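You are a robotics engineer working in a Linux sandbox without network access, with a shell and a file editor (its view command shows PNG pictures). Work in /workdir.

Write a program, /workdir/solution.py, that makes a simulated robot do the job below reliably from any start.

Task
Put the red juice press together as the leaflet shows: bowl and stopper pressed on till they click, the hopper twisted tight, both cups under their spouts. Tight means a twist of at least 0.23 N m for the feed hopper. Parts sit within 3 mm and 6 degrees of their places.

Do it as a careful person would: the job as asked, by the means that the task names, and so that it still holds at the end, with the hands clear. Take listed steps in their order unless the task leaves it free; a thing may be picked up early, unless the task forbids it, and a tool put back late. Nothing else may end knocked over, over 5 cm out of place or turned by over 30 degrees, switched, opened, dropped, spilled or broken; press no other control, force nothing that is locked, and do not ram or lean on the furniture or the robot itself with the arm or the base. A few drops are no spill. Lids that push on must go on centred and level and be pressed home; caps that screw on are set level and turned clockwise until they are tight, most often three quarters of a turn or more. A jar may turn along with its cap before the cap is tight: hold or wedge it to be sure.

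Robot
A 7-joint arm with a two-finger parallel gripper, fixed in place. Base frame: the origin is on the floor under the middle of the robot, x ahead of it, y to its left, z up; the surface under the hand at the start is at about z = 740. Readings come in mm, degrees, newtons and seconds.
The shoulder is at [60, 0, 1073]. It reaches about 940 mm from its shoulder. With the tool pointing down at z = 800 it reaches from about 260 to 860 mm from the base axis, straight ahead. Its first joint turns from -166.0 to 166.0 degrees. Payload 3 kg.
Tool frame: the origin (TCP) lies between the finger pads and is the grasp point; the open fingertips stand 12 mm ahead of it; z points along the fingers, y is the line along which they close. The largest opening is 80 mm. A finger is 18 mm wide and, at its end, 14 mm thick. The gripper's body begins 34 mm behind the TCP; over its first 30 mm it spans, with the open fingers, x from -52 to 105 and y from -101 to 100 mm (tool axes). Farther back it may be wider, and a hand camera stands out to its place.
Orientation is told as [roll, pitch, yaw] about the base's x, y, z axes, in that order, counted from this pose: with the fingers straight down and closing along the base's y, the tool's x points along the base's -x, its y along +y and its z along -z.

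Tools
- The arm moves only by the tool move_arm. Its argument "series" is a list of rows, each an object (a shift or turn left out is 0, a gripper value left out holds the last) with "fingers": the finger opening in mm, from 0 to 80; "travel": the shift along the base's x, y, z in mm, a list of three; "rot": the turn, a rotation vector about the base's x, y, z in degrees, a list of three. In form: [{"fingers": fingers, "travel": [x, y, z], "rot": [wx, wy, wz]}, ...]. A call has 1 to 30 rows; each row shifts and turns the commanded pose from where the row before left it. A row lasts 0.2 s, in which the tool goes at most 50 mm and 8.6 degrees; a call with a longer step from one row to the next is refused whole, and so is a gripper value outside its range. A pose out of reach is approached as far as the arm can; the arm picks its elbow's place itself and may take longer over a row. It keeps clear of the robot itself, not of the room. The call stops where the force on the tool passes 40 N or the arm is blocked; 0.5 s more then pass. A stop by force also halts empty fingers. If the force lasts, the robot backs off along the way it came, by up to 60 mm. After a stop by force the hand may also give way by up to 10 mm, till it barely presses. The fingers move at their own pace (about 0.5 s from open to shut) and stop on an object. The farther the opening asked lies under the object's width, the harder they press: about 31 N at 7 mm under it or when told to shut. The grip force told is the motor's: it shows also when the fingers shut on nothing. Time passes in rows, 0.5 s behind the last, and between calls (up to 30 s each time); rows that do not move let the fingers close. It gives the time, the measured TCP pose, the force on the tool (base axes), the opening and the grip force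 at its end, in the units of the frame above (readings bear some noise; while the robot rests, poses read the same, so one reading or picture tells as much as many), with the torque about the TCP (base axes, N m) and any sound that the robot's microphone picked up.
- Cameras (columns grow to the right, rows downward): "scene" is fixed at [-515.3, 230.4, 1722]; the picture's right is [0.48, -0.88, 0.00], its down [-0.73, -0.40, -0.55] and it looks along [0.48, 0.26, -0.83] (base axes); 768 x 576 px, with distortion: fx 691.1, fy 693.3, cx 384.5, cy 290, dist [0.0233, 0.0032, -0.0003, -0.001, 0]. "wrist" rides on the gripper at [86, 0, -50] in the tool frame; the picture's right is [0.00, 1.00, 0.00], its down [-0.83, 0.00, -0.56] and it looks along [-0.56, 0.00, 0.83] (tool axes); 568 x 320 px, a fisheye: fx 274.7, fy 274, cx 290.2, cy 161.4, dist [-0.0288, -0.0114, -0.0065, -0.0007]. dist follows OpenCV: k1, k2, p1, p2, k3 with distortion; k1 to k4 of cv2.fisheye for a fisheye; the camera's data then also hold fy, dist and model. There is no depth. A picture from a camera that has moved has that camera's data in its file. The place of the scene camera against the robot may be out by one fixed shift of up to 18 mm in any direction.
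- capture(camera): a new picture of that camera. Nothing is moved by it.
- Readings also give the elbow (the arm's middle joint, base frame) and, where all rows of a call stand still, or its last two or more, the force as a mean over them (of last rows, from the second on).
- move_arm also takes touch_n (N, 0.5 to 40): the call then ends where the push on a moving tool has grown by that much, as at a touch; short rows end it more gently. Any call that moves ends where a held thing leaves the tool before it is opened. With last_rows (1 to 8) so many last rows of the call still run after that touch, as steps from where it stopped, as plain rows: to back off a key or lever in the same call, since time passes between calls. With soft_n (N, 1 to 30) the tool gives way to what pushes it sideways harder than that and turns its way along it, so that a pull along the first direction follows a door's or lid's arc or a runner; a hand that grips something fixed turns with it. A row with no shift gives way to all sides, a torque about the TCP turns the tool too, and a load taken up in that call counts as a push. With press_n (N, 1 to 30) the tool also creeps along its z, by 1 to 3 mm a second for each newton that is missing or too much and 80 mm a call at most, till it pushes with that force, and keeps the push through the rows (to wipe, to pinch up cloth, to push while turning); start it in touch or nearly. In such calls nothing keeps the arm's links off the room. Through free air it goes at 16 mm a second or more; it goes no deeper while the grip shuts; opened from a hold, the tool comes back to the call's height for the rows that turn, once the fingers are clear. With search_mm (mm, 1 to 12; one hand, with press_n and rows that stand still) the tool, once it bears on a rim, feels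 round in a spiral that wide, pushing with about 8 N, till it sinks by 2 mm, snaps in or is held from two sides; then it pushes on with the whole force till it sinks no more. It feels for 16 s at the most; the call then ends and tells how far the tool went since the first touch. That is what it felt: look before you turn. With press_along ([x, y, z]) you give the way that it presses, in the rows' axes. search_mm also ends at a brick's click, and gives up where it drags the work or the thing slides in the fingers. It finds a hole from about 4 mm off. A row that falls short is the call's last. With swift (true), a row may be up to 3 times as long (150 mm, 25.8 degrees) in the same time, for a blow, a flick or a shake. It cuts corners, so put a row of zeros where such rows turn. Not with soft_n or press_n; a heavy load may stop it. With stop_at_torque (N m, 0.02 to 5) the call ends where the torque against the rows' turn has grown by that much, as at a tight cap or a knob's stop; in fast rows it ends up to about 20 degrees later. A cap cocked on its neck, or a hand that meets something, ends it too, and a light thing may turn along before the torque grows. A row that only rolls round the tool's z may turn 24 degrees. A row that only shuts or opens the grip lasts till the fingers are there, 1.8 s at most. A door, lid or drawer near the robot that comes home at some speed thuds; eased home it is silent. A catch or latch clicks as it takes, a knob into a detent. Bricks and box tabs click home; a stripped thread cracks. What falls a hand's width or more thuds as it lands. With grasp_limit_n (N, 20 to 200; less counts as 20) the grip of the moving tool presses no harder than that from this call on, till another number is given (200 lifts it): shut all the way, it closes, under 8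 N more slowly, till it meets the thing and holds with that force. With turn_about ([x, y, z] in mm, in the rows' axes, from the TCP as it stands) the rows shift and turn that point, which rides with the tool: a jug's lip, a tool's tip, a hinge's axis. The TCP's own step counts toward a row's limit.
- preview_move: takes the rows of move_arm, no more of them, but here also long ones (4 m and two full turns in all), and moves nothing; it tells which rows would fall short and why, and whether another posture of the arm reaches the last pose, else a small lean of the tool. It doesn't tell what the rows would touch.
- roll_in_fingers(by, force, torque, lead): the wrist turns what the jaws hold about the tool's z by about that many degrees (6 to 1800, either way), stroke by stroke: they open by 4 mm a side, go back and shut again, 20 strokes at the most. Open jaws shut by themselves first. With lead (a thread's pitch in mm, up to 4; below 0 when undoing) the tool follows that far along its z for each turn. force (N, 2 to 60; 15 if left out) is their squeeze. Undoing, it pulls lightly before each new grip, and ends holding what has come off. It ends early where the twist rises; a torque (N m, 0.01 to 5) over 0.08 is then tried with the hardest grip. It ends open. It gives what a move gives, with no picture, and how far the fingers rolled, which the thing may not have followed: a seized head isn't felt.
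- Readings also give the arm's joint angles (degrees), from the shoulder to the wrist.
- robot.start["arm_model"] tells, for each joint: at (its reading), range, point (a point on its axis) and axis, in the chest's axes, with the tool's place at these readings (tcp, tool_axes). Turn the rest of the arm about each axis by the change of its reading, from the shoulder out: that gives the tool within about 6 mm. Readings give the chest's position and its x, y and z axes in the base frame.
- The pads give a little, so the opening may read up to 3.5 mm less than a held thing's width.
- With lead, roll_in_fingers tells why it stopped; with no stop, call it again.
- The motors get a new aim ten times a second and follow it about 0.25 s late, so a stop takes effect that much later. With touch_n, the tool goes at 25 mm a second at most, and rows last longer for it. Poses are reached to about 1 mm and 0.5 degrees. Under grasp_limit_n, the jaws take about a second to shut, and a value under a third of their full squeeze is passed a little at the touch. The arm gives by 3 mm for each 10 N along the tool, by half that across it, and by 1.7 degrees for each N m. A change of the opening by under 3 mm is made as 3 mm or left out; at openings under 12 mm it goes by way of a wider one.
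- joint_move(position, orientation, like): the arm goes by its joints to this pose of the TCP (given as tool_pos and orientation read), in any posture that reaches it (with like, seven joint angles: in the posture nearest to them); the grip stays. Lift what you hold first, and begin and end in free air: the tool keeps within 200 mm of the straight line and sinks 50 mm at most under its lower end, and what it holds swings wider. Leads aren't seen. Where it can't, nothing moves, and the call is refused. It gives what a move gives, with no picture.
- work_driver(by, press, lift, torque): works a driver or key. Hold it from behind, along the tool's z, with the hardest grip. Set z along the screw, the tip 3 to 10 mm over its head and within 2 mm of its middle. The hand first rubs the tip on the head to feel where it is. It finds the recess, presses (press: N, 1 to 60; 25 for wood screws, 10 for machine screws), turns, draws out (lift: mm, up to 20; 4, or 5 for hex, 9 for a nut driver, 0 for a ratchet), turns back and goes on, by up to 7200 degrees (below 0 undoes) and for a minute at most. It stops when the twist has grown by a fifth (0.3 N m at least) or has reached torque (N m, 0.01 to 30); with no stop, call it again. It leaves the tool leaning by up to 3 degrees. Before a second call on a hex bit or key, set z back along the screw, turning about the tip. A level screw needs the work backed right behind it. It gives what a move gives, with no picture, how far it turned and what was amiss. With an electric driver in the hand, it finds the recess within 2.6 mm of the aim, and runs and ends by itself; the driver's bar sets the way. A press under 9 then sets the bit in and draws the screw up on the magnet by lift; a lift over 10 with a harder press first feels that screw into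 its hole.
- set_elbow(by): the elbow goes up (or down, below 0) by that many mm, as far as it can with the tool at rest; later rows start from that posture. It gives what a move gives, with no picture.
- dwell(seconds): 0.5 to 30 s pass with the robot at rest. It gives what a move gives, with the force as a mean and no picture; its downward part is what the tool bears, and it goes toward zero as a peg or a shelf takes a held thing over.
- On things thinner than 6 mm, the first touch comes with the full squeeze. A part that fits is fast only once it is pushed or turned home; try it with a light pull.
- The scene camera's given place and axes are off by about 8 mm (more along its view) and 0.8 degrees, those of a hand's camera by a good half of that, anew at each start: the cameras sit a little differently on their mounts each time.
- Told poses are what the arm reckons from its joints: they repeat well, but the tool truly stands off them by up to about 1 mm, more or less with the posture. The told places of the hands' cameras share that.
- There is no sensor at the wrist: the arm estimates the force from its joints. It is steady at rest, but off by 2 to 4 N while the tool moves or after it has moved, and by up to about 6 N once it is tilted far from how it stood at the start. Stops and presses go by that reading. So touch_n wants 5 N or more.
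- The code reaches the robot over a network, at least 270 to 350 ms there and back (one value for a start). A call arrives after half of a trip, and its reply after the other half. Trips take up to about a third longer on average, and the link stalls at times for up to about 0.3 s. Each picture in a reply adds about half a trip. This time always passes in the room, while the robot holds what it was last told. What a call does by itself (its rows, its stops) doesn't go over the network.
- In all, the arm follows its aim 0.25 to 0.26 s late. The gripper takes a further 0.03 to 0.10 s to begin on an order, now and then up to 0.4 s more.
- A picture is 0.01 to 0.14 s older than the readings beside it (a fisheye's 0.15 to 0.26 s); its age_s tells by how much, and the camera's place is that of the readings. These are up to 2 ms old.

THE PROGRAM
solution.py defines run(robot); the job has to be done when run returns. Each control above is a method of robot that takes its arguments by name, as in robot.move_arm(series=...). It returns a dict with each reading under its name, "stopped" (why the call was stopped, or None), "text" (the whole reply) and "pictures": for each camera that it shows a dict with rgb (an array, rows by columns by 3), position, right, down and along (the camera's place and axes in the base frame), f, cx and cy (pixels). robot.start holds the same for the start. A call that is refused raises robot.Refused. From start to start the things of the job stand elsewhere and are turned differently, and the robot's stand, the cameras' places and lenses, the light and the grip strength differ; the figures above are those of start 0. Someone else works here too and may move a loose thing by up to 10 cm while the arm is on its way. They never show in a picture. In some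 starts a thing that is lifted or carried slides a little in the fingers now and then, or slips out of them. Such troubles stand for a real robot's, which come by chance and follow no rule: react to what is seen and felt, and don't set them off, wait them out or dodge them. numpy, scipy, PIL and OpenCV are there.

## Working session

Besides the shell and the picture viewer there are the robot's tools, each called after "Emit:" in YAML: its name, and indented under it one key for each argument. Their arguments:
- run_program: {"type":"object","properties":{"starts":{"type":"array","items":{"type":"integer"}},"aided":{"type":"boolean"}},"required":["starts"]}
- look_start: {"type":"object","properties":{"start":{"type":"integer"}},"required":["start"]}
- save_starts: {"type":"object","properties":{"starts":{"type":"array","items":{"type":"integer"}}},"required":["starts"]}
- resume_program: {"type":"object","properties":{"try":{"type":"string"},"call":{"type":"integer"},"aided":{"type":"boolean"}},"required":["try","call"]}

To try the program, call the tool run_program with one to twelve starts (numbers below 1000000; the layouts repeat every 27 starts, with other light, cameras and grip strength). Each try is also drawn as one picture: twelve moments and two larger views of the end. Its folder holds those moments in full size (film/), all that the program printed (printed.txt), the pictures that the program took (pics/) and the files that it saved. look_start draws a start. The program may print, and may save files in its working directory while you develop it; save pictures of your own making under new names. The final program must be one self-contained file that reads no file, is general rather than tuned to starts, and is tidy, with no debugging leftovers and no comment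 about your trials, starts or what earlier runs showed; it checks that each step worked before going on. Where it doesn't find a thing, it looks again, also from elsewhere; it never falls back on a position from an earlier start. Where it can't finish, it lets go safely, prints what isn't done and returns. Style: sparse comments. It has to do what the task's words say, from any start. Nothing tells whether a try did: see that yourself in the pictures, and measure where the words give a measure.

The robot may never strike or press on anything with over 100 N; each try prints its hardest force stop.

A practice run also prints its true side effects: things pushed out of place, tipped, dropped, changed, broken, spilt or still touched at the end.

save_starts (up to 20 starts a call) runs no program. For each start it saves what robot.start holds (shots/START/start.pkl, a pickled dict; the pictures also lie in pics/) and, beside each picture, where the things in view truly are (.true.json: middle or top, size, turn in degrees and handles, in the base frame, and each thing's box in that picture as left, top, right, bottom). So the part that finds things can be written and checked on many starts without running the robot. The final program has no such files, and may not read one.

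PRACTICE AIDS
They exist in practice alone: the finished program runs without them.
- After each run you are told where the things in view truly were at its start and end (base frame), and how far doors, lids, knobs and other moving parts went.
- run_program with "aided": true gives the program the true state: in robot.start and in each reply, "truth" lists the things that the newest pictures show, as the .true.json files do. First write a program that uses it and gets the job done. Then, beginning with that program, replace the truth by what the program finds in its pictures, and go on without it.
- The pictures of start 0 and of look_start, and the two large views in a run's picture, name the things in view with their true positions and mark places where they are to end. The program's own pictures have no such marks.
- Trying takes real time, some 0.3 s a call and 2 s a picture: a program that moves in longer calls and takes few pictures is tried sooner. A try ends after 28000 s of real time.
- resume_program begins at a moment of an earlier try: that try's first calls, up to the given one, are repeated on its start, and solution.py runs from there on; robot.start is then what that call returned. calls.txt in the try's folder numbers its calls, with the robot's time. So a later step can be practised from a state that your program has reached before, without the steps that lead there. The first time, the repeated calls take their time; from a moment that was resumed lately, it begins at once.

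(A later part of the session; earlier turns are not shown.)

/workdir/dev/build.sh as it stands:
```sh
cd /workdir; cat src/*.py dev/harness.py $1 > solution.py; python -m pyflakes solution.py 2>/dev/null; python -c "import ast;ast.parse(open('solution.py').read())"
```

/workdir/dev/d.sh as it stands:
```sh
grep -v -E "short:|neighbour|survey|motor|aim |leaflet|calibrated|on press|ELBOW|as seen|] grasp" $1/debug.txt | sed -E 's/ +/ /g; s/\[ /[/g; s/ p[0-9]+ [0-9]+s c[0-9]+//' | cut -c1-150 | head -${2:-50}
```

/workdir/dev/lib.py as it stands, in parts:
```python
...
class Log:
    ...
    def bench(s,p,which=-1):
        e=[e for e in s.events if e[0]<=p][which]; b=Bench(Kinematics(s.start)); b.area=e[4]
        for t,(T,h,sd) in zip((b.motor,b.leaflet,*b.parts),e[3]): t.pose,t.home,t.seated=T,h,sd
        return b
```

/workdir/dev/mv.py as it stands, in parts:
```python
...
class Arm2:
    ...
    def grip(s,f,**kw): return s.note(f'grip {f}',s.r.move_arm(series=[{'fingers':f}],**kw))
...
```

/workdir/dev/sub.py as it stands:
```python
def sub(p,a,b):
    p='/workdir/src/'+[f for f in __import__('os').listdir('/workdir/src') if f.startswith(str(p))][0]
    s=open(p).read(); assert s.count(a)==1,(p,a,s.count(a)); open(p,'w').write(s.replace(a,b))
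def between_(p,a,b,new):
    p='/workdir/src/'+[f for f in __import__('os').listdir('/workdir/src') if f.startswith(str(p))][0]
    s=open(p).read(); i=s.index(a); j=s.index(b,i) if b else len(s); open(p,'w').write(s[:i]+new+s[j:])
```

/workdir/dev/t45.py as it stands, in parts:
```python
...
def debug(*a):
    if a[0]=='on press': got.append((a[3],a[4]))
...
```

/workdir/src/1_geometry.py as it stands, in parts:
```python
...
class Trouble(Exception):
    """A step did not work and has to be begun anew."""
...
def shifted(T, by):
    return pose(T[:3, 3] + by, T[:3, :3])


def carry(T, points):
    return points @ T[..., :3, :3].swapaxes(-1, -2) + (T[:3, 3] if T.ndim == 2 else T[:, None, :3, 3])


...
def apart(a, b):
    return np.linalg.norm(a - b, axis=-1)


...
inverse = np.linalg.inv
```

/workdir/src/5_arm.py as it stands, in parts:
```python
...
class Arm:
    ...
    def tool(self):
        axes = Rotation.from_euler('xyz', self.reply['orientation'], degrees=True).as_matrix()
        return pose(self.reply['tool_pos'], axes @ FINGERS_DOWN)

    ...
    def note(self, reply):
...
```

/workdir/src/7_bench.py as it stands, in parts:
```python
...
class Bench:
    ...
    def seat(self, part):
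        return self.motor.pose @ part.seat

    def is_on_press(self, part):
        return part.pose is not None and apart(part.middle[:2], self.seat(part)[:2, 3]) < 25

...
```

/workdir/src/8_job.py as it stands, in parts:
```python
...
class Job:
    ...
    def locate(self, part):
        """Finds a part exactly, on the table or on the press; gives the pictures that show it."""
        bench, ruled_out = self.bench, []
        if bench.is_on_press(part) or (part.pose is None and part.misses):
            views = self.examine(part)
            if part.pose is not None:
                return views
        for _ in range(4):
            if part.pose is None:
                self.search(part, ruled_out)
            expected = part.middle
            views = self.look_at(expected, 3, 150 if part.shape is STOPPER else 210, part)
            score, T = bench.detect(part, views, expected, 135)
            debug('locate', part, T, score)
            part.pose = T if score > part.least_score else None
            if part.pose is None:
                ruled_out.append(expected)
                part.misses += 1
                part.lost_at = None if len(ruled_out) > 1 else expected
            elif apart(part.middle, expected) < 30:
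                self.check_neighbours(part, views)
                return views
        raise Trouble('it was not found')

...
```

```bash
cd /workdir && sh dev/d.sh runs/097_start1 50; grep -h verify runs/096_start3/debug.txt | cut -c1-160; sh dev/d.sh runs/096_start4 200 | grep -A12 "verify stopper" | head -30
```

```text
 [55] locate juice cup <[417.7 713.4 765.9] [69.6 54.1 -3.2] err[-0.2 -0.8 0.1] tilt 88/88> 0.15
 [55] plan 0 0.00 88.12 <[438.2 683.8 771. ] [35.8 5.9 -8.1]> <[224.2 617. 779.6] [90. 10. 0.]>
 [60] before grasp juice cup <[418.7 713.9 766.2] [69.6 54.1 -3.2] err[0.8 -0.3 0.4] tilt 88/88> 0.30 0.16 [0.99 0.49 0.31]
 [64] gripped 59.00 [-1. 2. 0.6]
 [71] inspect juice cup <[189. 618. 804.] [38.2 81.7 39.7] err[-6. 1. 0.4] tilt 88/87> 0.19 0.23 [0.01 -0.37 -0.2 ]
 [73] lowered -0.45 [-3.1 -0.1 -0.8] True
 [85] locate juice cup <[203.7 617.5 775. ] [2.1 87.1 -2.1] err[0.6 -0.2 1.9] tilt 87/88> 0.17
 [85] plan 57 0.00 45.00 <[260.6 614.8 777.9] [-2.7 2. 42.1]> <[540.2 453.4 810. ] [150.4 22.2 39.1]>
 [91] before grasp juice cup <[206.2 618.1 773.9] [2.1 87.1 -2.1] err[3.1 0.4 0.8] tilt 87/88> 0.29 0.21 [2.42 0.58 -1.09]
 [95] gripped 55.60 [-1.6 1.9 0.7]
 [102] inspect juice cup <[590.3 459.6 786.8] [4.6 -0.6 150.8] err[1.2 -0.2 1.7] tilt 3/1> 0.13 0.28 [-3.31 1.05 1.56]
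 [105] lowered 2.39 [0. 2. 0.1] True
 [105] inserted juice cup <[539.4 453.9 755.4] [0.2 0.1 150.7] err[0.5 -0.1 1.4] tilt 0/4> 2.39
 [117] verify juice cup <[540.7 453.1 752.4] [0.2 -0.2 135.4] err[-0.3 -0. 0.4] tilt 0/0> 0.19 True
 [126] locate pulp cup <[441.9 180.8 748.9] [0. -0. -0.] err[-0.1 -0.2 0.9] tilt 0/0> 0.22
 [126] plan 64 0.00 15.00 <[441.9 180.8 812.9] [-154.4 -6.5 13.5]> <[443.5 548.7 816.8] [-104.6 -14.5 3.8]>
 [131] before grasp pulp cup <[441.6 180.6 749.1] [0. -0. -0.] err[-0.4 -0.4 1.1] tilt 0/0> 0.69 0.13 [-0.3 -0.23 0.12]
 [135] gripped 56.90 [-1.1 1.6 2.6]
 [142] inspect pulp cup <[450.2 604.4 785.2] [-0. 0.1 49.9] err[0.3 0.5 1.2] tilt 0/0> 0.58 0.59 [0.22 0.1 -0.18]
 [145] lowered 0.82 [-1.7 0.7 1. ] True
 [145] inserted pulp cup <[443. 549.6 753.6] [0. 0.1 49.4] err[0.1 -0.4 1.6] tilt 0/0> 0.82
 [157] verify pulp cup <[443.8 550.1 752.9] [-0.4 -0.9 135.5] err[0.4 -0.3 0.9] tilt 1/0> 0.15 True
 [166] locate wiper cage <[46.7 610. 748.7] [-0. -0. -0.] err[-0.3 -0. 0.7] tilt 0/0> 0.23
 [166] plan 62 0.00 10.00 <[47.5 610.3 815.6] [17.9 -3.1 9.5]> <[433.8 443.6 910.8] [105.5 -9.6 -2.7]>
 [171] before grasp wiper cage <[48.1 610.1 748.8] [-0. 0. -0.] err[1.1 0.1 0.8] tilt 0/0> 0.71 0.15 [1.41 0.09 0.1 ]
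 [175] gripped 66.40 [0.2 0. 0.8]
 [182] inspect wiper cage <[434.1 443. 945.2] [-0.6 -0.1 87.7] err[-0.1 -0.8 1.2] tilt 1/1> 0.60 0.61 [0.21 -0.49 0.25]
 [185] lowered 1.64 [-0.6 0.8 0.9] True
 [185] inserted wiper cage <[434.2 442.7 845.5] [-0. 0.2 87.6] err[0.3 -0.2 1.5] tilt 0/0> 1.64
 [196] verify wiper cage <[433.5 442.1 844.4] [0.4 0. 135.4] err[-0.3 0.1 1.4] tilt 0/0> 0.15 True
 [205] locate strainer <[566.3 90.4 748.6] [0. 0. -0.] err[0.3 0.4 0.6] tilt 0/0> 0.31
 [205] plan 69 0.00 5.00 <[566.3 90.7 821.1] [-80.9 -4.9 -0.8]> <[434.3 443.1 916.3] [-119.6 -4.3 2.5]>
 [210] before grasp strainer <[566.3 89.8 748.7] [0. 0. -0.] err[0.3 -0.2 0.7] tilt 0/0> 0.65 0.24 [0.02 -0.62 0.09]
 [214] gripped 51.50 [-0.4 1.5 -0.8]
 [222] inspect strainer <[434.6 443.9 946.7] [0.1 0.2 -39. ] err[-0.3 -0.2 0.7] tilt 0/0> 0.63 0.63 [-0.18 0.2 -0.04]
 [225] lowered 0.76 [-1.2 1.9 1.9] True
 [225] inserted strainer <[434.1 443. 844.6] [0. 0. -38.5] err[0.1 -0. 0.6] tilt 0/0> 0.76
 [237] verify strainer <[434. 443.3 844.1] [0.3 0.3 135.4] err[0.2 0.3 1.1] tilt 0/0> 0.19 True
 [246] locate auger <[533.4 269.5 748. ] [-0. 0. 136.] err[0.4 0.5 0. ] tilt 0/0> 0.34
 [246] plan 66 0.00 0.00 <[533.4 269.5 818. ] [60. -0. -0.]> <[434.2 442.9 921.8] [135.4 0. -0. ]>
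 [250] before grasp auger <[534.2 269.5 748.3] [-0. 0. 136.] err[1.2 0.5 0.3] tilt 0/0> 0.50 0.19 [0.76 -0.06 0.32]
 [254] gripped 13.30 [-0.9 1.5 -0.2]
 [261] inspect auger <[434.5 443. 946.2] [-0. -0.1 -148.7] err[-0.5 0. 0.2] tilt 0/0> 0.43 0.48 [-1.81 1.9 0.83]
 [263] lowered 14.64 [-0.2 0.3 0.4] True
 [264] twisted <[433.6 442.6 932.1] [111.6 0. -0.1]> [-1.5 0.3 -2. ] [0.09, -0.2, 0.17] None
 [265] twisted <[433.6 442.2 922. ] [87.8 0.5 -0.3]> [0.5 4. 4.9] [-0.15, -0.18, 0.1] None
 [266] auger 0.25
 [266] inserted auger <[433.9 442.8 852. ] [-0.4 -0.9 163.7] err[-0.3 -0.6 0. ] tilt 1/0> 0.25
 [277] verify auger <[434.1 442.8 852.1] [0.2 0.3 114.1] err[0.3 -0.1 1.1] tilt 0/0> 0.07 True
 [288] locate hopper <[754.6 192.9 748. ] [1.7 6.8 -0.1] err[-0.1 -0.2 0.8] tilt 7/7> 0.22
  [87 p24 144s c31] verify bowl <[423.5 599.4 837.7] [ -0.1   0.2 -41.5] err[ 0.3  0.2 -0.2] tilt 0/0 yaw 0.5> 0.24 True
  [148 p37 259s c39] verify juice cup <[319.5 584.3 750.6] [  0.2  -0.7 -41.8] err[ 0.1 -0.7 -1.4] tilt 1/0> 0.24 True
  [188 p46 326s c45] verify wiper cage <[422.9 600.5 843.1] [ -0.1   0.  -41.6] err[-0.1 -0.5  0.1] tilt 0/0> 0.23 True
  [228 p55 401s c51] verify strainer <[422.8 600.  842.7] [ -0.1  -0.1 -41.6] err[-0.2 -0.9 -0.3] tilt 0/0> 0.21 True
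  [269 p64 475s c59] verify auger <[422.6 598.5 851. ] [ 0.4  0.6 90.3] err[-1.  -1.4  0. ] tilt 1/0> 0.08 True
  [309 p73 535s c64] verify hopper <[424.1 599.2 914. ] [ -0.   -0.1 -41.6] err[ 0.1 -0.7 -1. ] tilt 0/0> 0.54 True
  [474 p98 828s c74] verify pusher <[424.6 599.7 927.5] [  0.4  -0.1 -41.6] err[-0.5 -0.5 -0.5] tilt 0/0> 0.17 True
  [533 p111 923s c81] verify stopper <[344.6 587.2 856.1] [  0.2   0.1 -41.7] err[-0.4 -0.9 -0.9] tilt 0/0> 0.47 True
  [592 p124 1037s c88] verify pulp cup <[420.8 493.1 751.3] [  0.2  -0.5 -41.7] err[-0.6  0.1 -0.7] tilt 1/0> 0.32 True
 [383] verify stopper <[545. -340.1 857.3] [0.4 0.2 -135.3] err[-1.1 0.9 0.3] tilt 0/0> 0.47 True
 [392] locate juice cup <[570.3 -116.6 749. ] [0. 0. 0.] err[-0.7 0.4 1. ] tilt 0/0> 0.34
 [392] plan 49 0.00 0.00 <[570.3 -116.6 798. ] [174.4 0. 0. ]> <[569.9 -116.1 797. ] [0. 0. -0.]>
 [397] before grasp juice cup <[570. -116.7 749.3] [-0. 0. 0.] err[-1. 0.3 1.3] tilt 0/0> 0.59 0.29 [-0.34 -0.07 0.3 ]
 [401] gripped 55.80 [1.4 0. 0.8]
 [408] inspect juice cup <[569.4 -116.8 778.5] [0. -0. -174.7] err[0.4 0.2 0.5] tilt 0/0> 0.42 0.45 [-0.55 0.08 1.03]
 [410] lowered 0.86 [1.8 -0.8 1.7] True
 [422] locate juice cup <[569.5 -116. 748.7] [0. 0. 0.] err[-0.5 1. 0.7] tilt 0/0> 0.34
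 [422] plan 49 0.00 0.00 <[569.5 -116. 797.7] [177.9 0. 0. ]> <[569.9 -116.1 797. ] [-0. 0. -0.]>
 [427] before grasp juice cup <[569.3 -115.8 749.2] [0. 0. 0.] err[-0.7 1.2 1.2] tilt 0/0> 0.60 0.30 [-0.2 0.11 0.5 ]
 [431] gripped 55.70 [1.3 -0.1 0.3]
 [438] inspect juice cup <[568.7 -116.2 777.8] [0.1 -0. -178.1] err[0.6 -0.2 0.8] tilt 0/0> 0.41 0.44 [-0.66 0.09 1.17]
 [440] lowered 0.37 [-0.1 0.5 2.4] True
```

```bash
cd /workdir && cat > dev/drops2.py <<'E'
_follow=Job.follow; _dropped=set()
def _follow2(self,way,goal):
    part=self.held
    rng=np.random.default_rng(int(abs(self.arm.aim[0,3])*100))
    near=part and apart((goal@self.in_hand)[:2,3],self.bench.seat(part)[:2,3])<10
    if near and not self.grip.inner and part.name not in _dropped and rng.uniform()<(0.7 if part in self.bench.cups else 0.35):
        _dropped.add(part.name); arm=self.arm
        _follow(self,way,shifted(goal,np.r_[rng.normal(size=2)*7,rng.uniform(5,60)]))
        o=arm.reply['opening']; arm.held_width=None
        arm.note(self.robot.move_arm(series=[{'fingers':min(80.,o+10)},{}])); arm.aim=arm.tool
        debug('DROP',part,arm.tool,carry(inverse(self.bench.motor.pose),arm.tool[:3,3]))
        raise Trouble('it slipped out of the fingers (test)')
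    _follow(self,way,goal)
Job.follow=_follow2
E
sh dev/build.sh dev/drops2.py
```

```text
(no output)
```

Emit:
run_program:
  starts: [5,7,10,14,16,19,22,23]
  aided: true

```text
start 5: the program ran to its end; ended at 1162 s after 659 calls; force stops 0; side effects: none; picture: runs/098_start5/film.png
truly, at the start (base frame, mm): juicer motor middle [599.0, 181.0, 804.0], turned -87.0 degrees; juice cup middle [455.0, 479.0, 784.0], turned 156.0 degrees; pulp cup middle [377.0, -17.0, 781.0], turned -140.0 degrees; wiper cage middle [513.0, 588.0, 782.0], turned -90.0 degrees; strainer basket middle [528.0, -198.0, 785.0], turned -82.0 degrees; auger middle [558.0, -51.0, 784.0], turned 104.0 degrees; pusher middle [657.0, -35.0, 788.0], turned -82.0 degrees; juicing bowl middle [654.0, 420.0, 789.0], turned 108.0 degrees; feed hopper middle [658.0, -214.0, 785.0], turned 0.0 degrees; spout stopper middle [523.0, 466.0, 759.0], turned -170.0 degrees; white draining board middle [578.0, -126.0, 744.0], turned -82.0 degrees
truly, at the end (base frame, mm): juicer motor middle [599.0, 182.0, 804.0], turned -87.0 degrees; juice cup middle [541.0, 247.0, 788.0], turned 99.0 degrees; pulp cup middle [548.0, 111.0, 788.0], turned 127.0 degrees; pusher middle [627.0, 183.0, 968.0], turned -97.0 degrees; juicing bowl middle [615.0, 182.0, 879.0], turned -87.0 degrees; feed hopper middle [626.0, 183.0, 949.0], turned 143.0 degrees; spout stopper middle [562.0, 231.0, 868.0], turned 50.0 degrees; juicer leaflet middle [891.0, 387.0, 873.0], turned -96.0 degrees
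juice cup: it slipped out of the fingers (test)
juice cup: the grasp did not take
juice cup: the grasp did not take
juice cup: the grasp did not take
pulp cup: it slipped out of the fingers (test)
The juice press is assembled.

start 7: the program crashed; ended at 756 s after 387 calls; force stops 0; side effects: none; picture: runs/098_start7/film.png
truly, at the start (base frame, mm): juicer motor middle [35.0, 555.0, 804.0], turned -7.0 degrees; juice cup middle [-264.0, 353.0, 784.0], turned -86.0 degrees; pulp cup middle [371.0, 363.0, 784.0], turned -33.0 degrees; wiper cage middle [-380.0, 421.0, 782.0], turned 57.0 degrees; strainer basket middle [506.0, 457.0, 782.0], turned -2.0 degrees; auger middle [380.0, 446.0, 784.0], turned -94.0 degrees; pusher middle [253.0, 572.0, 788.0], turned -80.0 degrees; juicing bowl middle [-344.0, 628.0, 789.0], turned 19.0 degrees; feed hopper middle [473.0, 630.0, 785.0], turned 119.0 degrees; spout stopper middle [-178.0, 457.0, 759.0], turned -66.0 degrees; white draining board middle [345.0, 527.0, 744.0], turned -1.0 degrees
truly, at the end (base frame, mm): juicer motor middle [34.0, 555.0, 804.0], turned -7.0 degrees; juice cup middle [-40.0, 508.0, 788.0], turned 79.0 degrees; pulp cup middle [94.0, 492.0, 788.0], turned 108.0 degrees; wiper cage middle [29.0, 585.0, 881.0], turned -82.0 degrees; strainer basket middle [29.0, 587.0, 884.0], turned 134.0 degrees; auger middle [18.0, 587.0, 898.0], turned 45.0 degrees; pusher middle [253.0, 572.0, 788.0], turned -80.0 degrees; juicing bowl middle [27.0, 574.0, 883.0], turned -10.0 degrees; feed hopper middle [473.0, 630.0, 785.0], turned 119.0 degrees; spout stopper middle [-178.0, 457.0, 759.0], turned -66.0 degrees; juicer leaflet middle [-219.0, 836.0, 873.0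], turned 0.0 degrees; white draining board middle [345.0, 527.0, 744.0], turned -1.0 degrees; teal draining board middle [-275.0, 515.0, 744.0], turned 0.0 degrees
juice cup: it slipped out of the fingers (test)
auger: it slipped out of the fingers (test)
auger: it slipped out of the fingers
auger: it was not found
Traceback (most recent call last):
  File "solution.py", line 1822, in run
    try: _run(_Spy(robot))
         ~~~~^^^^^^^^^^^^^
  File "solution.py", line 1754, in run
    stage()
    ~~~~~^^
  File "solution.py", line 1736, in assemble
    step()
    ~~~~^^
  File "solution.py", line 1722, in <lambda>
    return part, lambda: self.fit_part(part)
                         ~~~~~~~~~~~~~^^^^^^
  File "solution.py", line 1678, in fit_part
    views = self.locate(part)
  File "solution.py", line 1305, in locate
    views = self.examine(part)
  File "solution.py", line 1328, in examine
    views = self.check_motor(3, part)
  File "solution.py", line 1368, in check_motor
    views = self.look_at((point + subject.middle) / 2 if subject else point, count, 240, subject)
                                  ^^^^^^^^^^^^^^
  File "solution.py", line 762, in middle
    return carry(self.pose, self.shape.middle)
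  File "solution.py", line 81, in carry
    return points @ T[..., :3, :3].swapaxes(-1, -2) + (T[:3, 3] if T.ndim == 2 else T[:, None, :3, 3])
                    ~^^^^^^^^^^^^^
TypeError: 'NoneType' object is not subscriptable

start 10: the program ran to its end; ended at 1151 s after 657 calls; force stops 0; side effects: none; picture: runs/098_start10/film.png
truly, at the start (base frame, mm): juicer motor middle [386.0, 537.0, 804.0], turned -42.0 degrees; juice cup middle [62.0, 579.0, 784.0], turned 179.0 degrees; pulp cup middle [344.0, 265.0, 781.0], turned 34.0 degrees; wiper cage middle [69.0, 839.0, 782.0], turned -13.0 degrees; strainer basket middle [583.0, 149.0, 785.0], turned 13.0 degrees; auger middle [497.0, 337.0, 784.0], turned -50.0 degrees; pusher middle [583.0, 440.0, 788.0], turned -130.0 degrees; juicing bowl middle [253.0, 766.0, 789.0], turned 72.0 degrees; feed hopper middle [763.0, 303.0, 782.0], turned 157.0 degrees; spout stopper middle [215.0, 572.0, 751.0], turned -156.0 degrees; white draining board middle [560.0, 292.0, 744.0], turned -50.0 degrees
truly, at the end (base frame, mm): juicer motor middle [386.0, 537.0, 804.0], turned -42.0 degrees; juice cup middle [298.0, 541.0, 788.0], turned -9.0 degrees; pulp cup middle [400.0, 450.0, 788.0], turned -78.0 degrees; pusher middle [404.0, 557.0, 968.0], turned 54.0 degrees; juicing bowl middle [397.0, 548.0, 879.0], turned -42.0 degrees; feed hopper middle [404.0, 557.0, 949.0], turned 159.0 degrees; spout stopper middle [325.0, 546.0, 868.0], turned 153.0 degrees
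juice cup: it slipped out of the fingers (test)
pulp cup: it slipped out of the fingers (test)
pusher: it slipped out of the fingers (test)
stopper: something is in the way
The juice press is assembled.

start 14: the program ran to its end; ended at 1869 s after 1033 calls; force stops 2, the hardest at 41 N; side effects: none; picture: runs/098_start14/film.png
truly, at the start (base frame, mm): juicer motor middle [462.0, 499.0, 804.0], turned -138.0 degrees; juice cup middle [237.0, 506.0, 784.0], turned 102.0 degrees; pulp cup middle [474.0, 246.0, 784.0], turned -141.0 degrees; wiper cage middle [142.0, 653.0, 782.0], turned -180.0 degrees; strainer basket middle [622.0, 192.0, 785.0], turned 164.0 degrees; auger middle [550.0, 348.0, 784.0], turned 46.0 degrees; pusher middle [654.0, 395.0, 788.0], turned -42.0 degrees; juicing bowl middle [246.0, 808.0, 789.0], turned -56.0 degrees; feed hopper middle [804.0, 273.0, 785.0], turned 58.0 degrees; spout stopper middle [319.0, 677.0, 759.0], turned 42.0 degrees; white draining board middle [652.0, 275.0, 744.0], turned -42.0 degrees
truly, at the end (base frame, mm): juicer motor middle [462.0, 500.0, 804.0], turned -138.0 degrees; juice cup middle [475.0, 585.0, 788.0], turned -158.0 degrees; pulp cup middle [376.0, 495.0, 788.0], turned 68.0 degrees; pusher middle [480.0, 480.0, 968.0], turned 39.0 degrees; juicing bowl middle [472.0, 488.0, 879.0], turned -136.0 degrees; feed hopper middle [480.0, 480.0, 949.0], turned 143.0 degrees; spout stopper middle [526.0, 615.0, 749.0], turned 72.0 degrees
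juice cup: it slipped out of the fingers (test)
pulp cup: it has moved
pulp cup: it slipped out of the fingers (test)
pusher: it slipped out of the fingers
stopper: it slipped out of the fingers (test)
stopper: the hand cannot take it where it is
stopper: the hand cannot take it where it is
stopper: the hand cannot take it where it is
stopper: the hand cannot take it where it is
stopper: the hand cannot take it where it is
stopper: the hand cannot take it where it is
stopper: the hand cannot take it where it is
stopper: the hand cannot take it where it is
stopper: the hand cannot take it where it is
stopper: the hand cannot take it where it is
stopper: the hand cannot take it where it is
stopper: the hand cannot take it where it is
stopper: the hand cannot take it where it is
stopper: the hand cannot take it where it is
stopper: the hand cannot take it where it is
Not done: stopper

start 16: the program ran to its end; ended at 1094 s after 646 calls; force stops 0; side effects: none; picture: runs/098_start16/film.png
truly, at the start (base frame, mm): juicer motor middle [405.0, 442.0, 804.0], turned -46.0 degrees; juice cup middle [124.0, 428.0, 781.0], turned -79.0 degrees; pulp cup middle [405.0, 134.0, 781.0], turned -15.0 degrees; wiper cage middle [70.0, 617.0, 782.0], turned -131.0 degrees; strainer basket middle [620.0, 98.0, 785.0], turned 172.0 degrees; auger middle [493.0, 264.0, 784.0], turned -113.0 degrees; pusher middle [620.0, 313.0, 788.0], turned 88.0 degrees; juicing bowl middle [208.0, 754.0, 789.0], turned -151.0 degrees; feed hopper middle [788.0, 233.0, 783.0], turned 149.0 degrees; spout stopper middle [317.0, 618.0, 759.0], turned -149.0 degrees; white draining board middle [598.0, 205.0, 744.0], turned -45.0 degrees; teal draining board middle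 [183.0, 634.0, 744.0], turned -45.0 degrees
truly, at the end (base frame, mm): juicer motor middle [405.0, 442.0, 804.0], turned -46.0 degrees; juice cup middle [318.0, 453.0, 788.0], turned -66.0 degrees; pulp cup middle [414.0, 356.0, 788.0], turned 83.0 degrees; pusher middle [425.0, 460.0, 968.0], turned -26.0 degrees; juicing bowl middle [416.0, 453.0, 879.0], turned -46.0 degrees; feed hopper middle [425.0, 461.0, 949.0], turned -128.0 degrees; spout stopper middle [345.0, 454.0, 868.0], turned -173.0 degrees
juice cup: it slipped out of the fingers (test)
pulp cup: it slipped out of the fingers (test)
auger: it slipped out of the fingers (test)
pusher: it slipped out of the fingers
The juice press is assembled.

start 19: the program crashed; ended at 1173 s after 729 calls; force stops 0; side effects: none; picture: runs/098_start19/film.png
truly, at the start (base frame, mm): juicer motor middle [426.0, 535.0, 804.0], turned -37.0 degrees; juice cup middle [69.0, 563.0, 784.0], turned 127.0 degrees; pulp cup middle [377.0, 235.0, 782.0], turned 7.0 degrees; wiper cage middle [4.0, 736.0, 781.0], turned -67.0 degrees; strainer basket middle [619.0, 185.0, 785.0], turned 121.0 degrees; auger middle [519.0, 347.0, 784.0], turned 88.0 degrees; pusher middle [622.0, 423.0, 788.0], turned 95.0 degrees; juicing bowl middle [258.0, 692.0, 789.0], turned 137.0 degrees; feed hopper middle [724.0, 278.0, 785.0], turned 44.0 degrees; spout stopper middle [170.0, 643.0, 759.0], turned -13.0 degrees; white draining board middle [587.0, 279.0, 744.0], turned -46.0 degrees
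truly, at the end (base frame, mm): juicer motor middle [426.0, 535.0, 804.0], turned -37.0 degrees; juice cup middle [339.0, 532.0, 788.0], turned 109.0 degrees; pulp cup middle [447.0, 451.0, 788.0], turned -86.0 degrees; pusher middle [442.0, 557.0, 968.0], turned 45.0 degrees; juicing bowl middle [435.0, 547.0, 879.0], turned -37.0 degrees; feed hopper middle [442.0, 557.0, 949.0], turned 33.0 degrees; juicer leaflet middle [454.0, 856.0, 873.0], turned -49.0 degrees; teal draining board middle [170.0, 686.0, 744.0], turned -45.0 degrees
juice cup: it slipped out of the fingers (test)
pulp cup: it slipped out of the fingers (test)
bowl: it has moved
auger: it slipped out of the fingers (test)
stopper: it slipped out of the fingers (test)
stopper: it was not found
Traceback (most recent call last):
  File "solution.py", line 1822, in run
    try: _run(_Spy(robot))
         ~~~~^^^^^^^^^^^^^
  File "solution.py", line 1754, in run
    stage()
    ~~~~~^^
  File "solution.py", line 1736, in assemble
    step()
    ~~~~^^
  File "solution.py", line 1722, in <lambda>
    return part, lambda: self.fit_part(part)
                         ~~~~~~~~~~~~~^^^^^^
  File "solution.py", line 1678, in fit_part
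    views = self.locate(part)
  File "solution.py", line 1305, in locate
    views = self.examine(part)
  File "solution.py", line 1328, in examine
    views = self.check_motor(3, part)
  File "solution.py", line 1368, in check_motor
    views = self.look_at((point + subject.middle) / 2 if subject else point, count, 240, subject)
                                  ^^^^^^^^^^^^^^
  File "solution.py", line 762, in middle
    return carry(self.pose, self.shape.middle)
  File "solution.py", line 81, in carry
    return points @ T[..., :3, :3].swapaxes(-1, -2) + (T[:3, 3] if T.ndim == 2 else T[:, None, :3, 3])
                    ~^^^^^^^^^^^^^
TypeError: 'NoneType' object is not subscriptable

start 22: the program ran to its end; ended at 1150 s after 672 calls; force stops 1, the hardest at 40 N; side effects: none; picture: runs/098_start22/film.png
truly, at the start (base frame, mm): juicer motor middle [349.0, 521.0, 804.0], turned -130.0 degrees; juice cup middle [38.0, 598.0, 784.0], turned -132.0 degrees; pulp cup middle [422.0, 291.0, 784.0], turned 178.0 degrees; wiper cage middle [52.0, 726.0, 782.0], turned -47.0 degrees; strainer basket middle [587.0, 162.0, 785.0], turned 78.0 degrees; auger middle [482.0, 352.0, 784.0], turned -49.0 degrees; pusher middle [545.0, 406.0, 788.0], turned 52.0 degrees; juicing bowl middle [200.0, 813.0, 789.0], turned -158.0 degrees; feed hopper middle [736.0, 335.0, 783.0], turned 93.0 degrees; spout stopper middle [-33.0, 805.0, 751.0], turned -178.0 degrees; white draining board middle [546.0, 309.0, 744.0], turned -49.0 degrees
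truly, at the end (base frame, mm): juicer motor middle [349.0, 521.0, 804.0], turned -130.0 degrees; juice cup middle [351.0, 609.0, 788.0], turned -88.0 degrees; pulp cup middle [263.0, 505.0, 788.0], turned -64.0 degrees; pusher middle [371.0, 504.0, 968.0], turned -81.0 degrees; juicing bowl middle [361.0, 511.0, 879.0], turned -130.0 degrees; feed hopper middle [370.0, 504.0, 949.0], turned -126.0 degrees; spout stopper middle [356.0, 583.0, 868.0], turned -58.0 degrees
juice cup: it slipped out of the fingers (test)
pulp cup: it slipped out of the fingers (test)
pusher: it slipped out of the fingers (test)
pusher: the grasp did not take
The juice press is assembled.

start 23: the program crashed; ended at 645 s after 381 calls; force stops 0; side effects: none; picture: runs/098_start23/film.png
truly, at the start (base frame, mm): juicer motor middle [468.0, 485.0, 804.0], turned 54.0 degrees; juice cup middle [167.0, 439.0, 781.0], turned -178.0 degrees; pulp cup middle [522.0, 179.0, 784.0], turned -26.0 degrees; wiper cage middle [138.0, 749.0, 782.0], turned 90.0 degrees; strainer basket middle [657.0, 129.0, 785.0], turned 48.0 degrees; auger middle [491.0, 275.0, 784.0], turned 46.0 degrees; pusher middle [587.0, 240.0, 788.0], turned 25.0 degrees; juicing bowl middle [327.0, 677.0, 789.0], turned -142.0 degrees; feed hopper middle [807.0, 232.0, 783.0], turned -65.0 degrees; spout stopper middle [301.0, 554.0, 759.0], turned -40.0 degrees; white draining board middle [623.0, 235.0, 744.0], turned -43.0 degrees
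truly, at the end (base frame, mm): juicer motor middle [468.0, 485.0, 804.0], turned 54.0 degrees; juice cup middle [472.0, 397.0, 788.0], turned 14.0 degrees; pulp cup middle [553.0, 508.0, 788.0], turned 1.0 degrees; strainer basket middle [446.0, 501.0, 880.0], turned -11.0 degrees; auger middle [446.0, 501.0, 887.0], turned 45.0 degrees; pusher middle [587.0, 240.0, 788.0], turned 25.0 degrees; juicing bowl middle [456.0, 494.0, 879.0], turned 53.0 degrees; feed hopper middle [455.0, 507.0, 955.0], turned -177.0 degrees; spout stopper middle [301.0, 554.0, 759.0], turned -40.0 degrees; juicer leaflet middle [507.0, 798.0, 873.0], turned -45.0 degrees; teal draining board middle [226.0, 653.0, 744.0], turned -50.0 degrees
juice cup: it slipped out of the fingers (test)
hopper: it slipped out of the fingers (test)
hopper: it was not found
Traceback (most recent call last):
  File "solution.py", line 1822, in run
    try: _run(_Spy(robot))
         ~~~~^^^^^^^^^^^^^
  File "solution.py", line 1754, in run
    stage()
    ~~~~~^^
  File "solution.py", line 1736, in assemble
    step()
    ~~~~^^
  File "solution.py", line 1722, in <lambda>
    return part, lambda: self.fit_part(part)
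                         ~~~~~~~~~~~~~^^^^^^
  File "solution.py", line 1678, in fit_part
    views = self.locate(part)
  File "solution.py", line 1305, in locate
    views = self.examine(part)
  File "solution.py", line 1328, in examine
    views = self.check_motor(3, part)
  File "solution.py", line 1368, in check_motor
    views = self.look_at((point + subject.middle) / 2 if subject else point, count, 240, subject)
                                  ^^^^^^^^^^^^^^
  File "solution.py", line 762, in middle
    return carry(self.pose, self.shape.middle)
  File "solution.py", line 81, in carry
    return points @ T[..., :3, :3].swapaxes(-1, -2) + (T[:3, 3] if T.ndim == 2 else T[:, None, :3, 3])
                    ~^^^^^^^^^^^^^
TypeError: 'NoneType' object is not subscriptable
```

```bash
cd /workdir && python3 - <<'E'
exec(open('/workdir/dev/sub.py').read())
sub(8,"""        if bench.is_on_press(part) or (part.pose is None and part.misses):
""","""        if part.pose is None and part.misses:
            part.pose = bench.seat(part)
        if bench.is_on_press(part):
""")
E
for s in 7 23 19 14; do echo == $s; grep -v -E "short:|neighbour|survey|motor|aim |leaflet|calibrated|ELBOW|as seen|] grasp" runs/098_start$s/debug.txt | sed -E 's/ +/ /g; s/\[ /[/g; s/ [0-9]+s c[0-9]+//' | cut -c1-150 | awk '/DROP/{n=NR} {a[NR]=$0} END{for(i=n;i<=n+22&&i<=NR;i++)print a[i]}'; done
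```

```text
== 7
 [275 p64] DROP auger <[42.5 578.2 1022.9] [-7. -0.1 0.1] err[-4.6 4.1 90.9] tilt 180/21> [4.68 -2.04 284.25]
auger: it slipped out of the fingers (test)
 [286 p67] on press juice cup <[-38.5 507.1 750.6] [0.1 -0.2 -6.6] err[0.3 0.1 -1.4] tilt 0/0> 0.41 0.21
 [286 p67] on press juice cup <[-38.4 507.1 750.6] [0.1 -0.3 -6.6] err[0.4 0.1 -1.4] tilt 0/0> 0.41 0.15
 [286 p67] verify juice cup <[-38.5 507.1 750.6] [0.1 -0.2 -6.6] err[0.3 0.1 -1.4] tilt 0/0> 0.21 True
 [295 p70] on press pulp cup <[95.4 492.1 750.4] [-0.1 -0. -6.5] err[0.4 0.2 -1.6] tilt 0/0> 0.45 0.17
 [295 p70] on press pulp cup <[100.3 486. 751. ] [-6.1 -5.3 -6.5] err[2.2 -2. -1.3] tilt 8/0> 0.36 0.10
 [295 p70] verify pulp cup <[95.4 492.1 750.4] [-0.1 -0. -6.5] err[0.4 0.2 -1.6] tilt 0/0> 0.17 True
 [304 p73] on press auger <[35.1 577.5 851.6] [-0.2 0.1 92. ] err[-11.9 3.6 -8.4] tilt 0/21> 0.18 0.03
 [304 p73] on press auger <[35.3 582.5 862.1] [23.3 7.4 66.1] err[-0.7 -0.4 -0.7] tilt 23/21> 0.32 0.07
 [304 p73] verify auger <[35.3 582.5 862.1] [23.3 7.4 66.1] err[-0.7 -0.4 -0.7] tilt 23/21> 0.07 False
 [304 p73] plan 0 0.00 23.11 <[54.1 567.4 922.4] [51.2 0. -0. ]> <[373.7 454.7 817.5] [-150. -0. -0.]>
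 [308 p74] before grasp auger <[35.8 582.7 862.3] [23.3 7.4 66.1] err[-0.2 -0.2 -0.5] tilt 23/21> 0.37 0.14 [0.5 0.2 0.19]
 [312 p74] gripped 57.30 [9.4 -8.9 3.8]
 HEARD pop 314
auger: it slipped out of the fingers
 [326 p78] on press juice cup <[-39.4 507.3 750.8] [0. 0.1 -6.8] err[0.6 -0.7 -1.2] tilt 0/0> 0.38 0.16
 [326 p78] on press juice cup <[-39.5 507.2 750.9] [0. 0.1 -6.8] err[0.6 -0.8 -1.1] tilt 0/0> 0.37 0.11
 [326 p78] verify juice cup <[-39.4 507.3 750.8] [0. 0.1 -6.8] err[0.6 -0.7 -1.2] tilt 0/0> 0.16 True
 [335 p81] on press pulp cup <[94.4 491.5 750.9] [-0.2 -0.2 -6.8] err[0.3 -0.4 -1.1] tilt 0/0> 0.44 0.17
 [335 p81] on press pulp cup <[94.2 491.7 750.7] [-0.1 -0.1 -6.8] err[0.1 -0.2 -1.3] tilt 0/0> 0.45 0.12
 [335 p81] verify pulp cup <[94.4 491.5 750.9] [-0.2 -0.2 -6.8] err[0.3 -0.4 -1.1] tilt 0/0> 0.17 True
 [344 p84] on press auger <[35.2 585.1 849.6] [0.3 0.1 -55.5] err[17.2 -2.1 -12.4] tilt 0/29> 0.17 0.02
== 23
 [307 p73] DROP hopper <[439.8 503.4 1025.7] [53.5 -4. 2.8] err[12. -8.2 33.8] tilt 175/10> [-2.21 6.48 284.07]
hopper: it slipped out of the fingers (test)
 [319 p76] on press juice cup <[472. 397.3 753.3] [-0.1 0. 53.8] err[-0. 0.3 1.3] tilt 0/0> 0.55 0.27
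 [319 p76] on press juice cup <[472. 397.2 753.3] [-0.1 0.1 53.8] err[-0. 0.3 1.3] tilt 0/0> 0.55 0.19
 [319 p76] verify juice cup <[472. 397.3 753.3] [-0.1 0. 53.8] err[-0. 0.3 1.3] tilt 0/0> 0.27 True
 [329 p79] on press pulp cup <[551.9 508.5 753.4] [-0.1 0.2 53.8] err[-1. 0.6 1.4] tilt 0/0> 0.52 0.21
 [329 p79] on press pulp cup <[551.8 508.6 753.4] [-0. 0.3 53.8] err[-1. 0.7 1.4] tilt 0/0> 0.52 0.15
 [329 p79] verify pulp cup <[551.9 508.5 753.4] [-0.1 0.2 53.8] err[-1. 0.6 1.4] tilt 0/0> 0.21 True
 [339 p82] on press hopper <[446.2 501.3 911.5] [-0.1 1.3 53.8] err[20.8 -7.3 -6.5] tilt 1/10> 0.12 0.01
 [339 p82] on press hopper <[429. 508.3 920.1] [1.3 6.8 53.6] err[7.2 0.5 1.8] tilt 7/10> 0.23 0.06
 [339 p82] verify hopper <[429. 508.3 920.1] [1.3 6.8 53.6] err[7.2 0.5 1.8] tilt 7/10> 0.06 False
 [351 p86] search hopper <[531.6 484.5 811.3] [-60.7 -34.9 -57.7] err[134.8 -42.2 -157.9] tilt 113/10> 0.03
 [381 p96] search hopper <[122.7 230.8 804.4] [180. 63.8 -0.1] err[-332.3 -243. -166.9] tilt 116/7> 0.04
hopper: it was not found
== 19
 [641 p149] DROP stopper <[354.5 533.6 965.5] [23.5 4.1 -9.1] err[17.2 10.4 186.7] tilt 170/171> [-55.23 -69.96 226.65]
stopper: it slipped out of the fingers (test)
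 [652 p152] on press juice cup <[337.9 531.5 751.2] [0.1 -0.2 -36.6] err[-1.2 -0.6 -0.8] tilt 0/0> 0.45 0.17
 [652 p152] on press juice cup <[338. 531.4 751.2] [0.1 -0.2 -36.6] err[-1.2 -0.6 -0.8] tilt 0/0> 0.45 0.12
 [652 p152] verify juice cup <[337.9 531.5 751.2] [0.1 -0.2 -36.6] err[-1.2 -0.6 -0.8] tilt 0/0> 0.17 True
 [661 p155] on press pulp cup <[446.9 450.9 750.7] [-0. -0.5 -36.7] err[-0.4 -0. -1.3] tilt 0/0> 0.60 0.31
 [661 p155] on press pulp cup <[447. 450.9 750.7] [0. -0.6 -36.7] err[-0.3 -0. -1.3] tilt 1/0> 0.60 0.21
 [661 p155] verify pulp cup <[446.9 450.9 750.7] [-0. -0.5 -36.7] err[-0.4 -0. -1.3] tilt 0/0> 0.31 True
 [670 p158] on press stopper <[361.8 539. 856.7] [0.1 -0.1 -36.6] err[24.8 14. 100.7] tilt 0/180> 0.20 0.01
 [670 p158] on press stopper <[368. 527.9 860.6] [21.8 -6.2 -36.3] err[28.6 -0.6 103.8] tilt 22/180> 0.21 0.01
 [670 p158] verify stopper <[368. 527.9 860.6] [21.8 -6.2 -36.3] err[28.6 -0.6 103.8] tilt 22/180> 0.01 False
 [684 p162] search stopper None 0.00
 [717 p172] search stopper None 0.00
stopper: it was not found
 [729 p176] bowl bowl <[440.6 557.1 836.5] [-0. 0. -36.6] err[-0.9 1.3 -1.5] tilt 0/0 yaw 0.4>
== 14
 [729 p149] DROP stopper <[470.2 558.8 950.9] [-107.7 -14. 4.6] err[-59.7 -46.9 182.3] tilt 165/99> [-46.17 -64.95 212.5 ]
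stopper: it slipped out of the fingers (test)
 [744 p152] on press juice cup <[474.6 585.5 750.4] [0.6 0.1 -137.5] err[-0.6 0.4 -1.6] tilt 0/0> 0.46 0.21
 [744 p152] on press juice cup <[474.6 585.5 750.5] [0.6 0.1 -137.5] err[-0.6 0.3 -1.5] tilt 0/0> 0.46 0.15
 [744 p152] verify juice cup <[474.6 585.5 750.4] [0.6 0.1 -137.5] err[-0.6 0.4 -1.6] tilt 0/0> 0.21 True
 [753 p155] on press pulp cup <[375.6 494.9 750.8] [0.2 -0.2 -137.5] err[-0.5 -0.1 -1.2] tilt 0/0> 0.64 0.40
 [753 p155] on press pulp cup <[375.8 494.9 750.8] [0.4 -0.2 -137.5] err[-0.4 -0.1 -1.2] tilt 0/0> 0.64 0.28
 [753 p155] verify pulp cup <[375.6 494.9 750.8] [0.2 -0.2 -137.5] err[-0.5 -0.1 -1.2] tilt 0/0> 0.40 True
 [764 p158] on press stopper <[473.6 558.5 857.6] [0.6 0.2 -137.5] err[-52.5 -56.6 119.6] tilt 1/90> 0.24 0.01
 [764 p158] on press stopper <[467. 555. 864.6] [-23.2 13.3 -135.2] err[-55.1 -60.6 125.8] tilt 21/90> 0.21 0.01
 [764 p158] verify stopper <[473.6 558.5 857.6] [0.6 0.2 -137.5] err[-52.5 -56.6 119.6] tilt 1/90> 0.01 False
 [779 p162] search stopper <[528.5 614.4 732.7] [0. 0. -0.] err[2.5 -0.6 -5.3] tilt 0/90> 0.23
 [782 p163] locate stopper <[538.9 610.6 748. ] [-28.1 -80.6 1. ] err[2.5 -0.9 -0.1] tilt 85/90> 0.54
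stopper: the hand cannot take it where it is
 [794 p167] bowl bowl <[479.8 479.9 836.1] [0. 0. -135.7] err[0.1 -0.3 -1.9] tilt 0/0 yaw 0.3>
 [799 p168] locate stopper <[538.8 610.7 747.6] [-28.1 -81.1 1.2] err[2.4 -0.9 -0.6] tilt 86/90> 0.51
stopper: the hand cannot take it where it is
 [811 p172] bowl bowl <[479.7 479.9 836.1] [0. 0. -135.8] err[0. -0.2 -1.9] tilt 0/0 yaw 0.2>
 [817 p173] locate stopper <[539.1 611.8 747.9] [-17.5 -84.4 -2.3] err[2.4 -0.7 -0.4] tilt 86/90> 0.52
stopper: the hand cannot take it where it is
 [829 p177] bowl bowl <[479.7 480. 836.1] [0. 0. -135.7] err[-0. -0.1 -1.9] tilt 0/0 yaw 0.3>
 [835 p178] locate stopper <[539.3 612. 747.6] [-17.3 -84.4 -2.1] err[2.6 -0.6 -0.6] tilt 86/90> 0.53
stopper: the hand cannot take it where it is
```

```bash
cd /workdir && python3 - <<'E'
from PIL import Image
ims=[Image.open(f'runs/098_start{s}/film.png').crop((0,600,1280,1000)) for s in (7,23,19,14)]
W=Image.new('RGB',(1280,1600))
for i,m in enumerate(ims): W.paste(m,(0,i*400))
W.save('/tmp/a.png')
E
```

```text
(no output)
```

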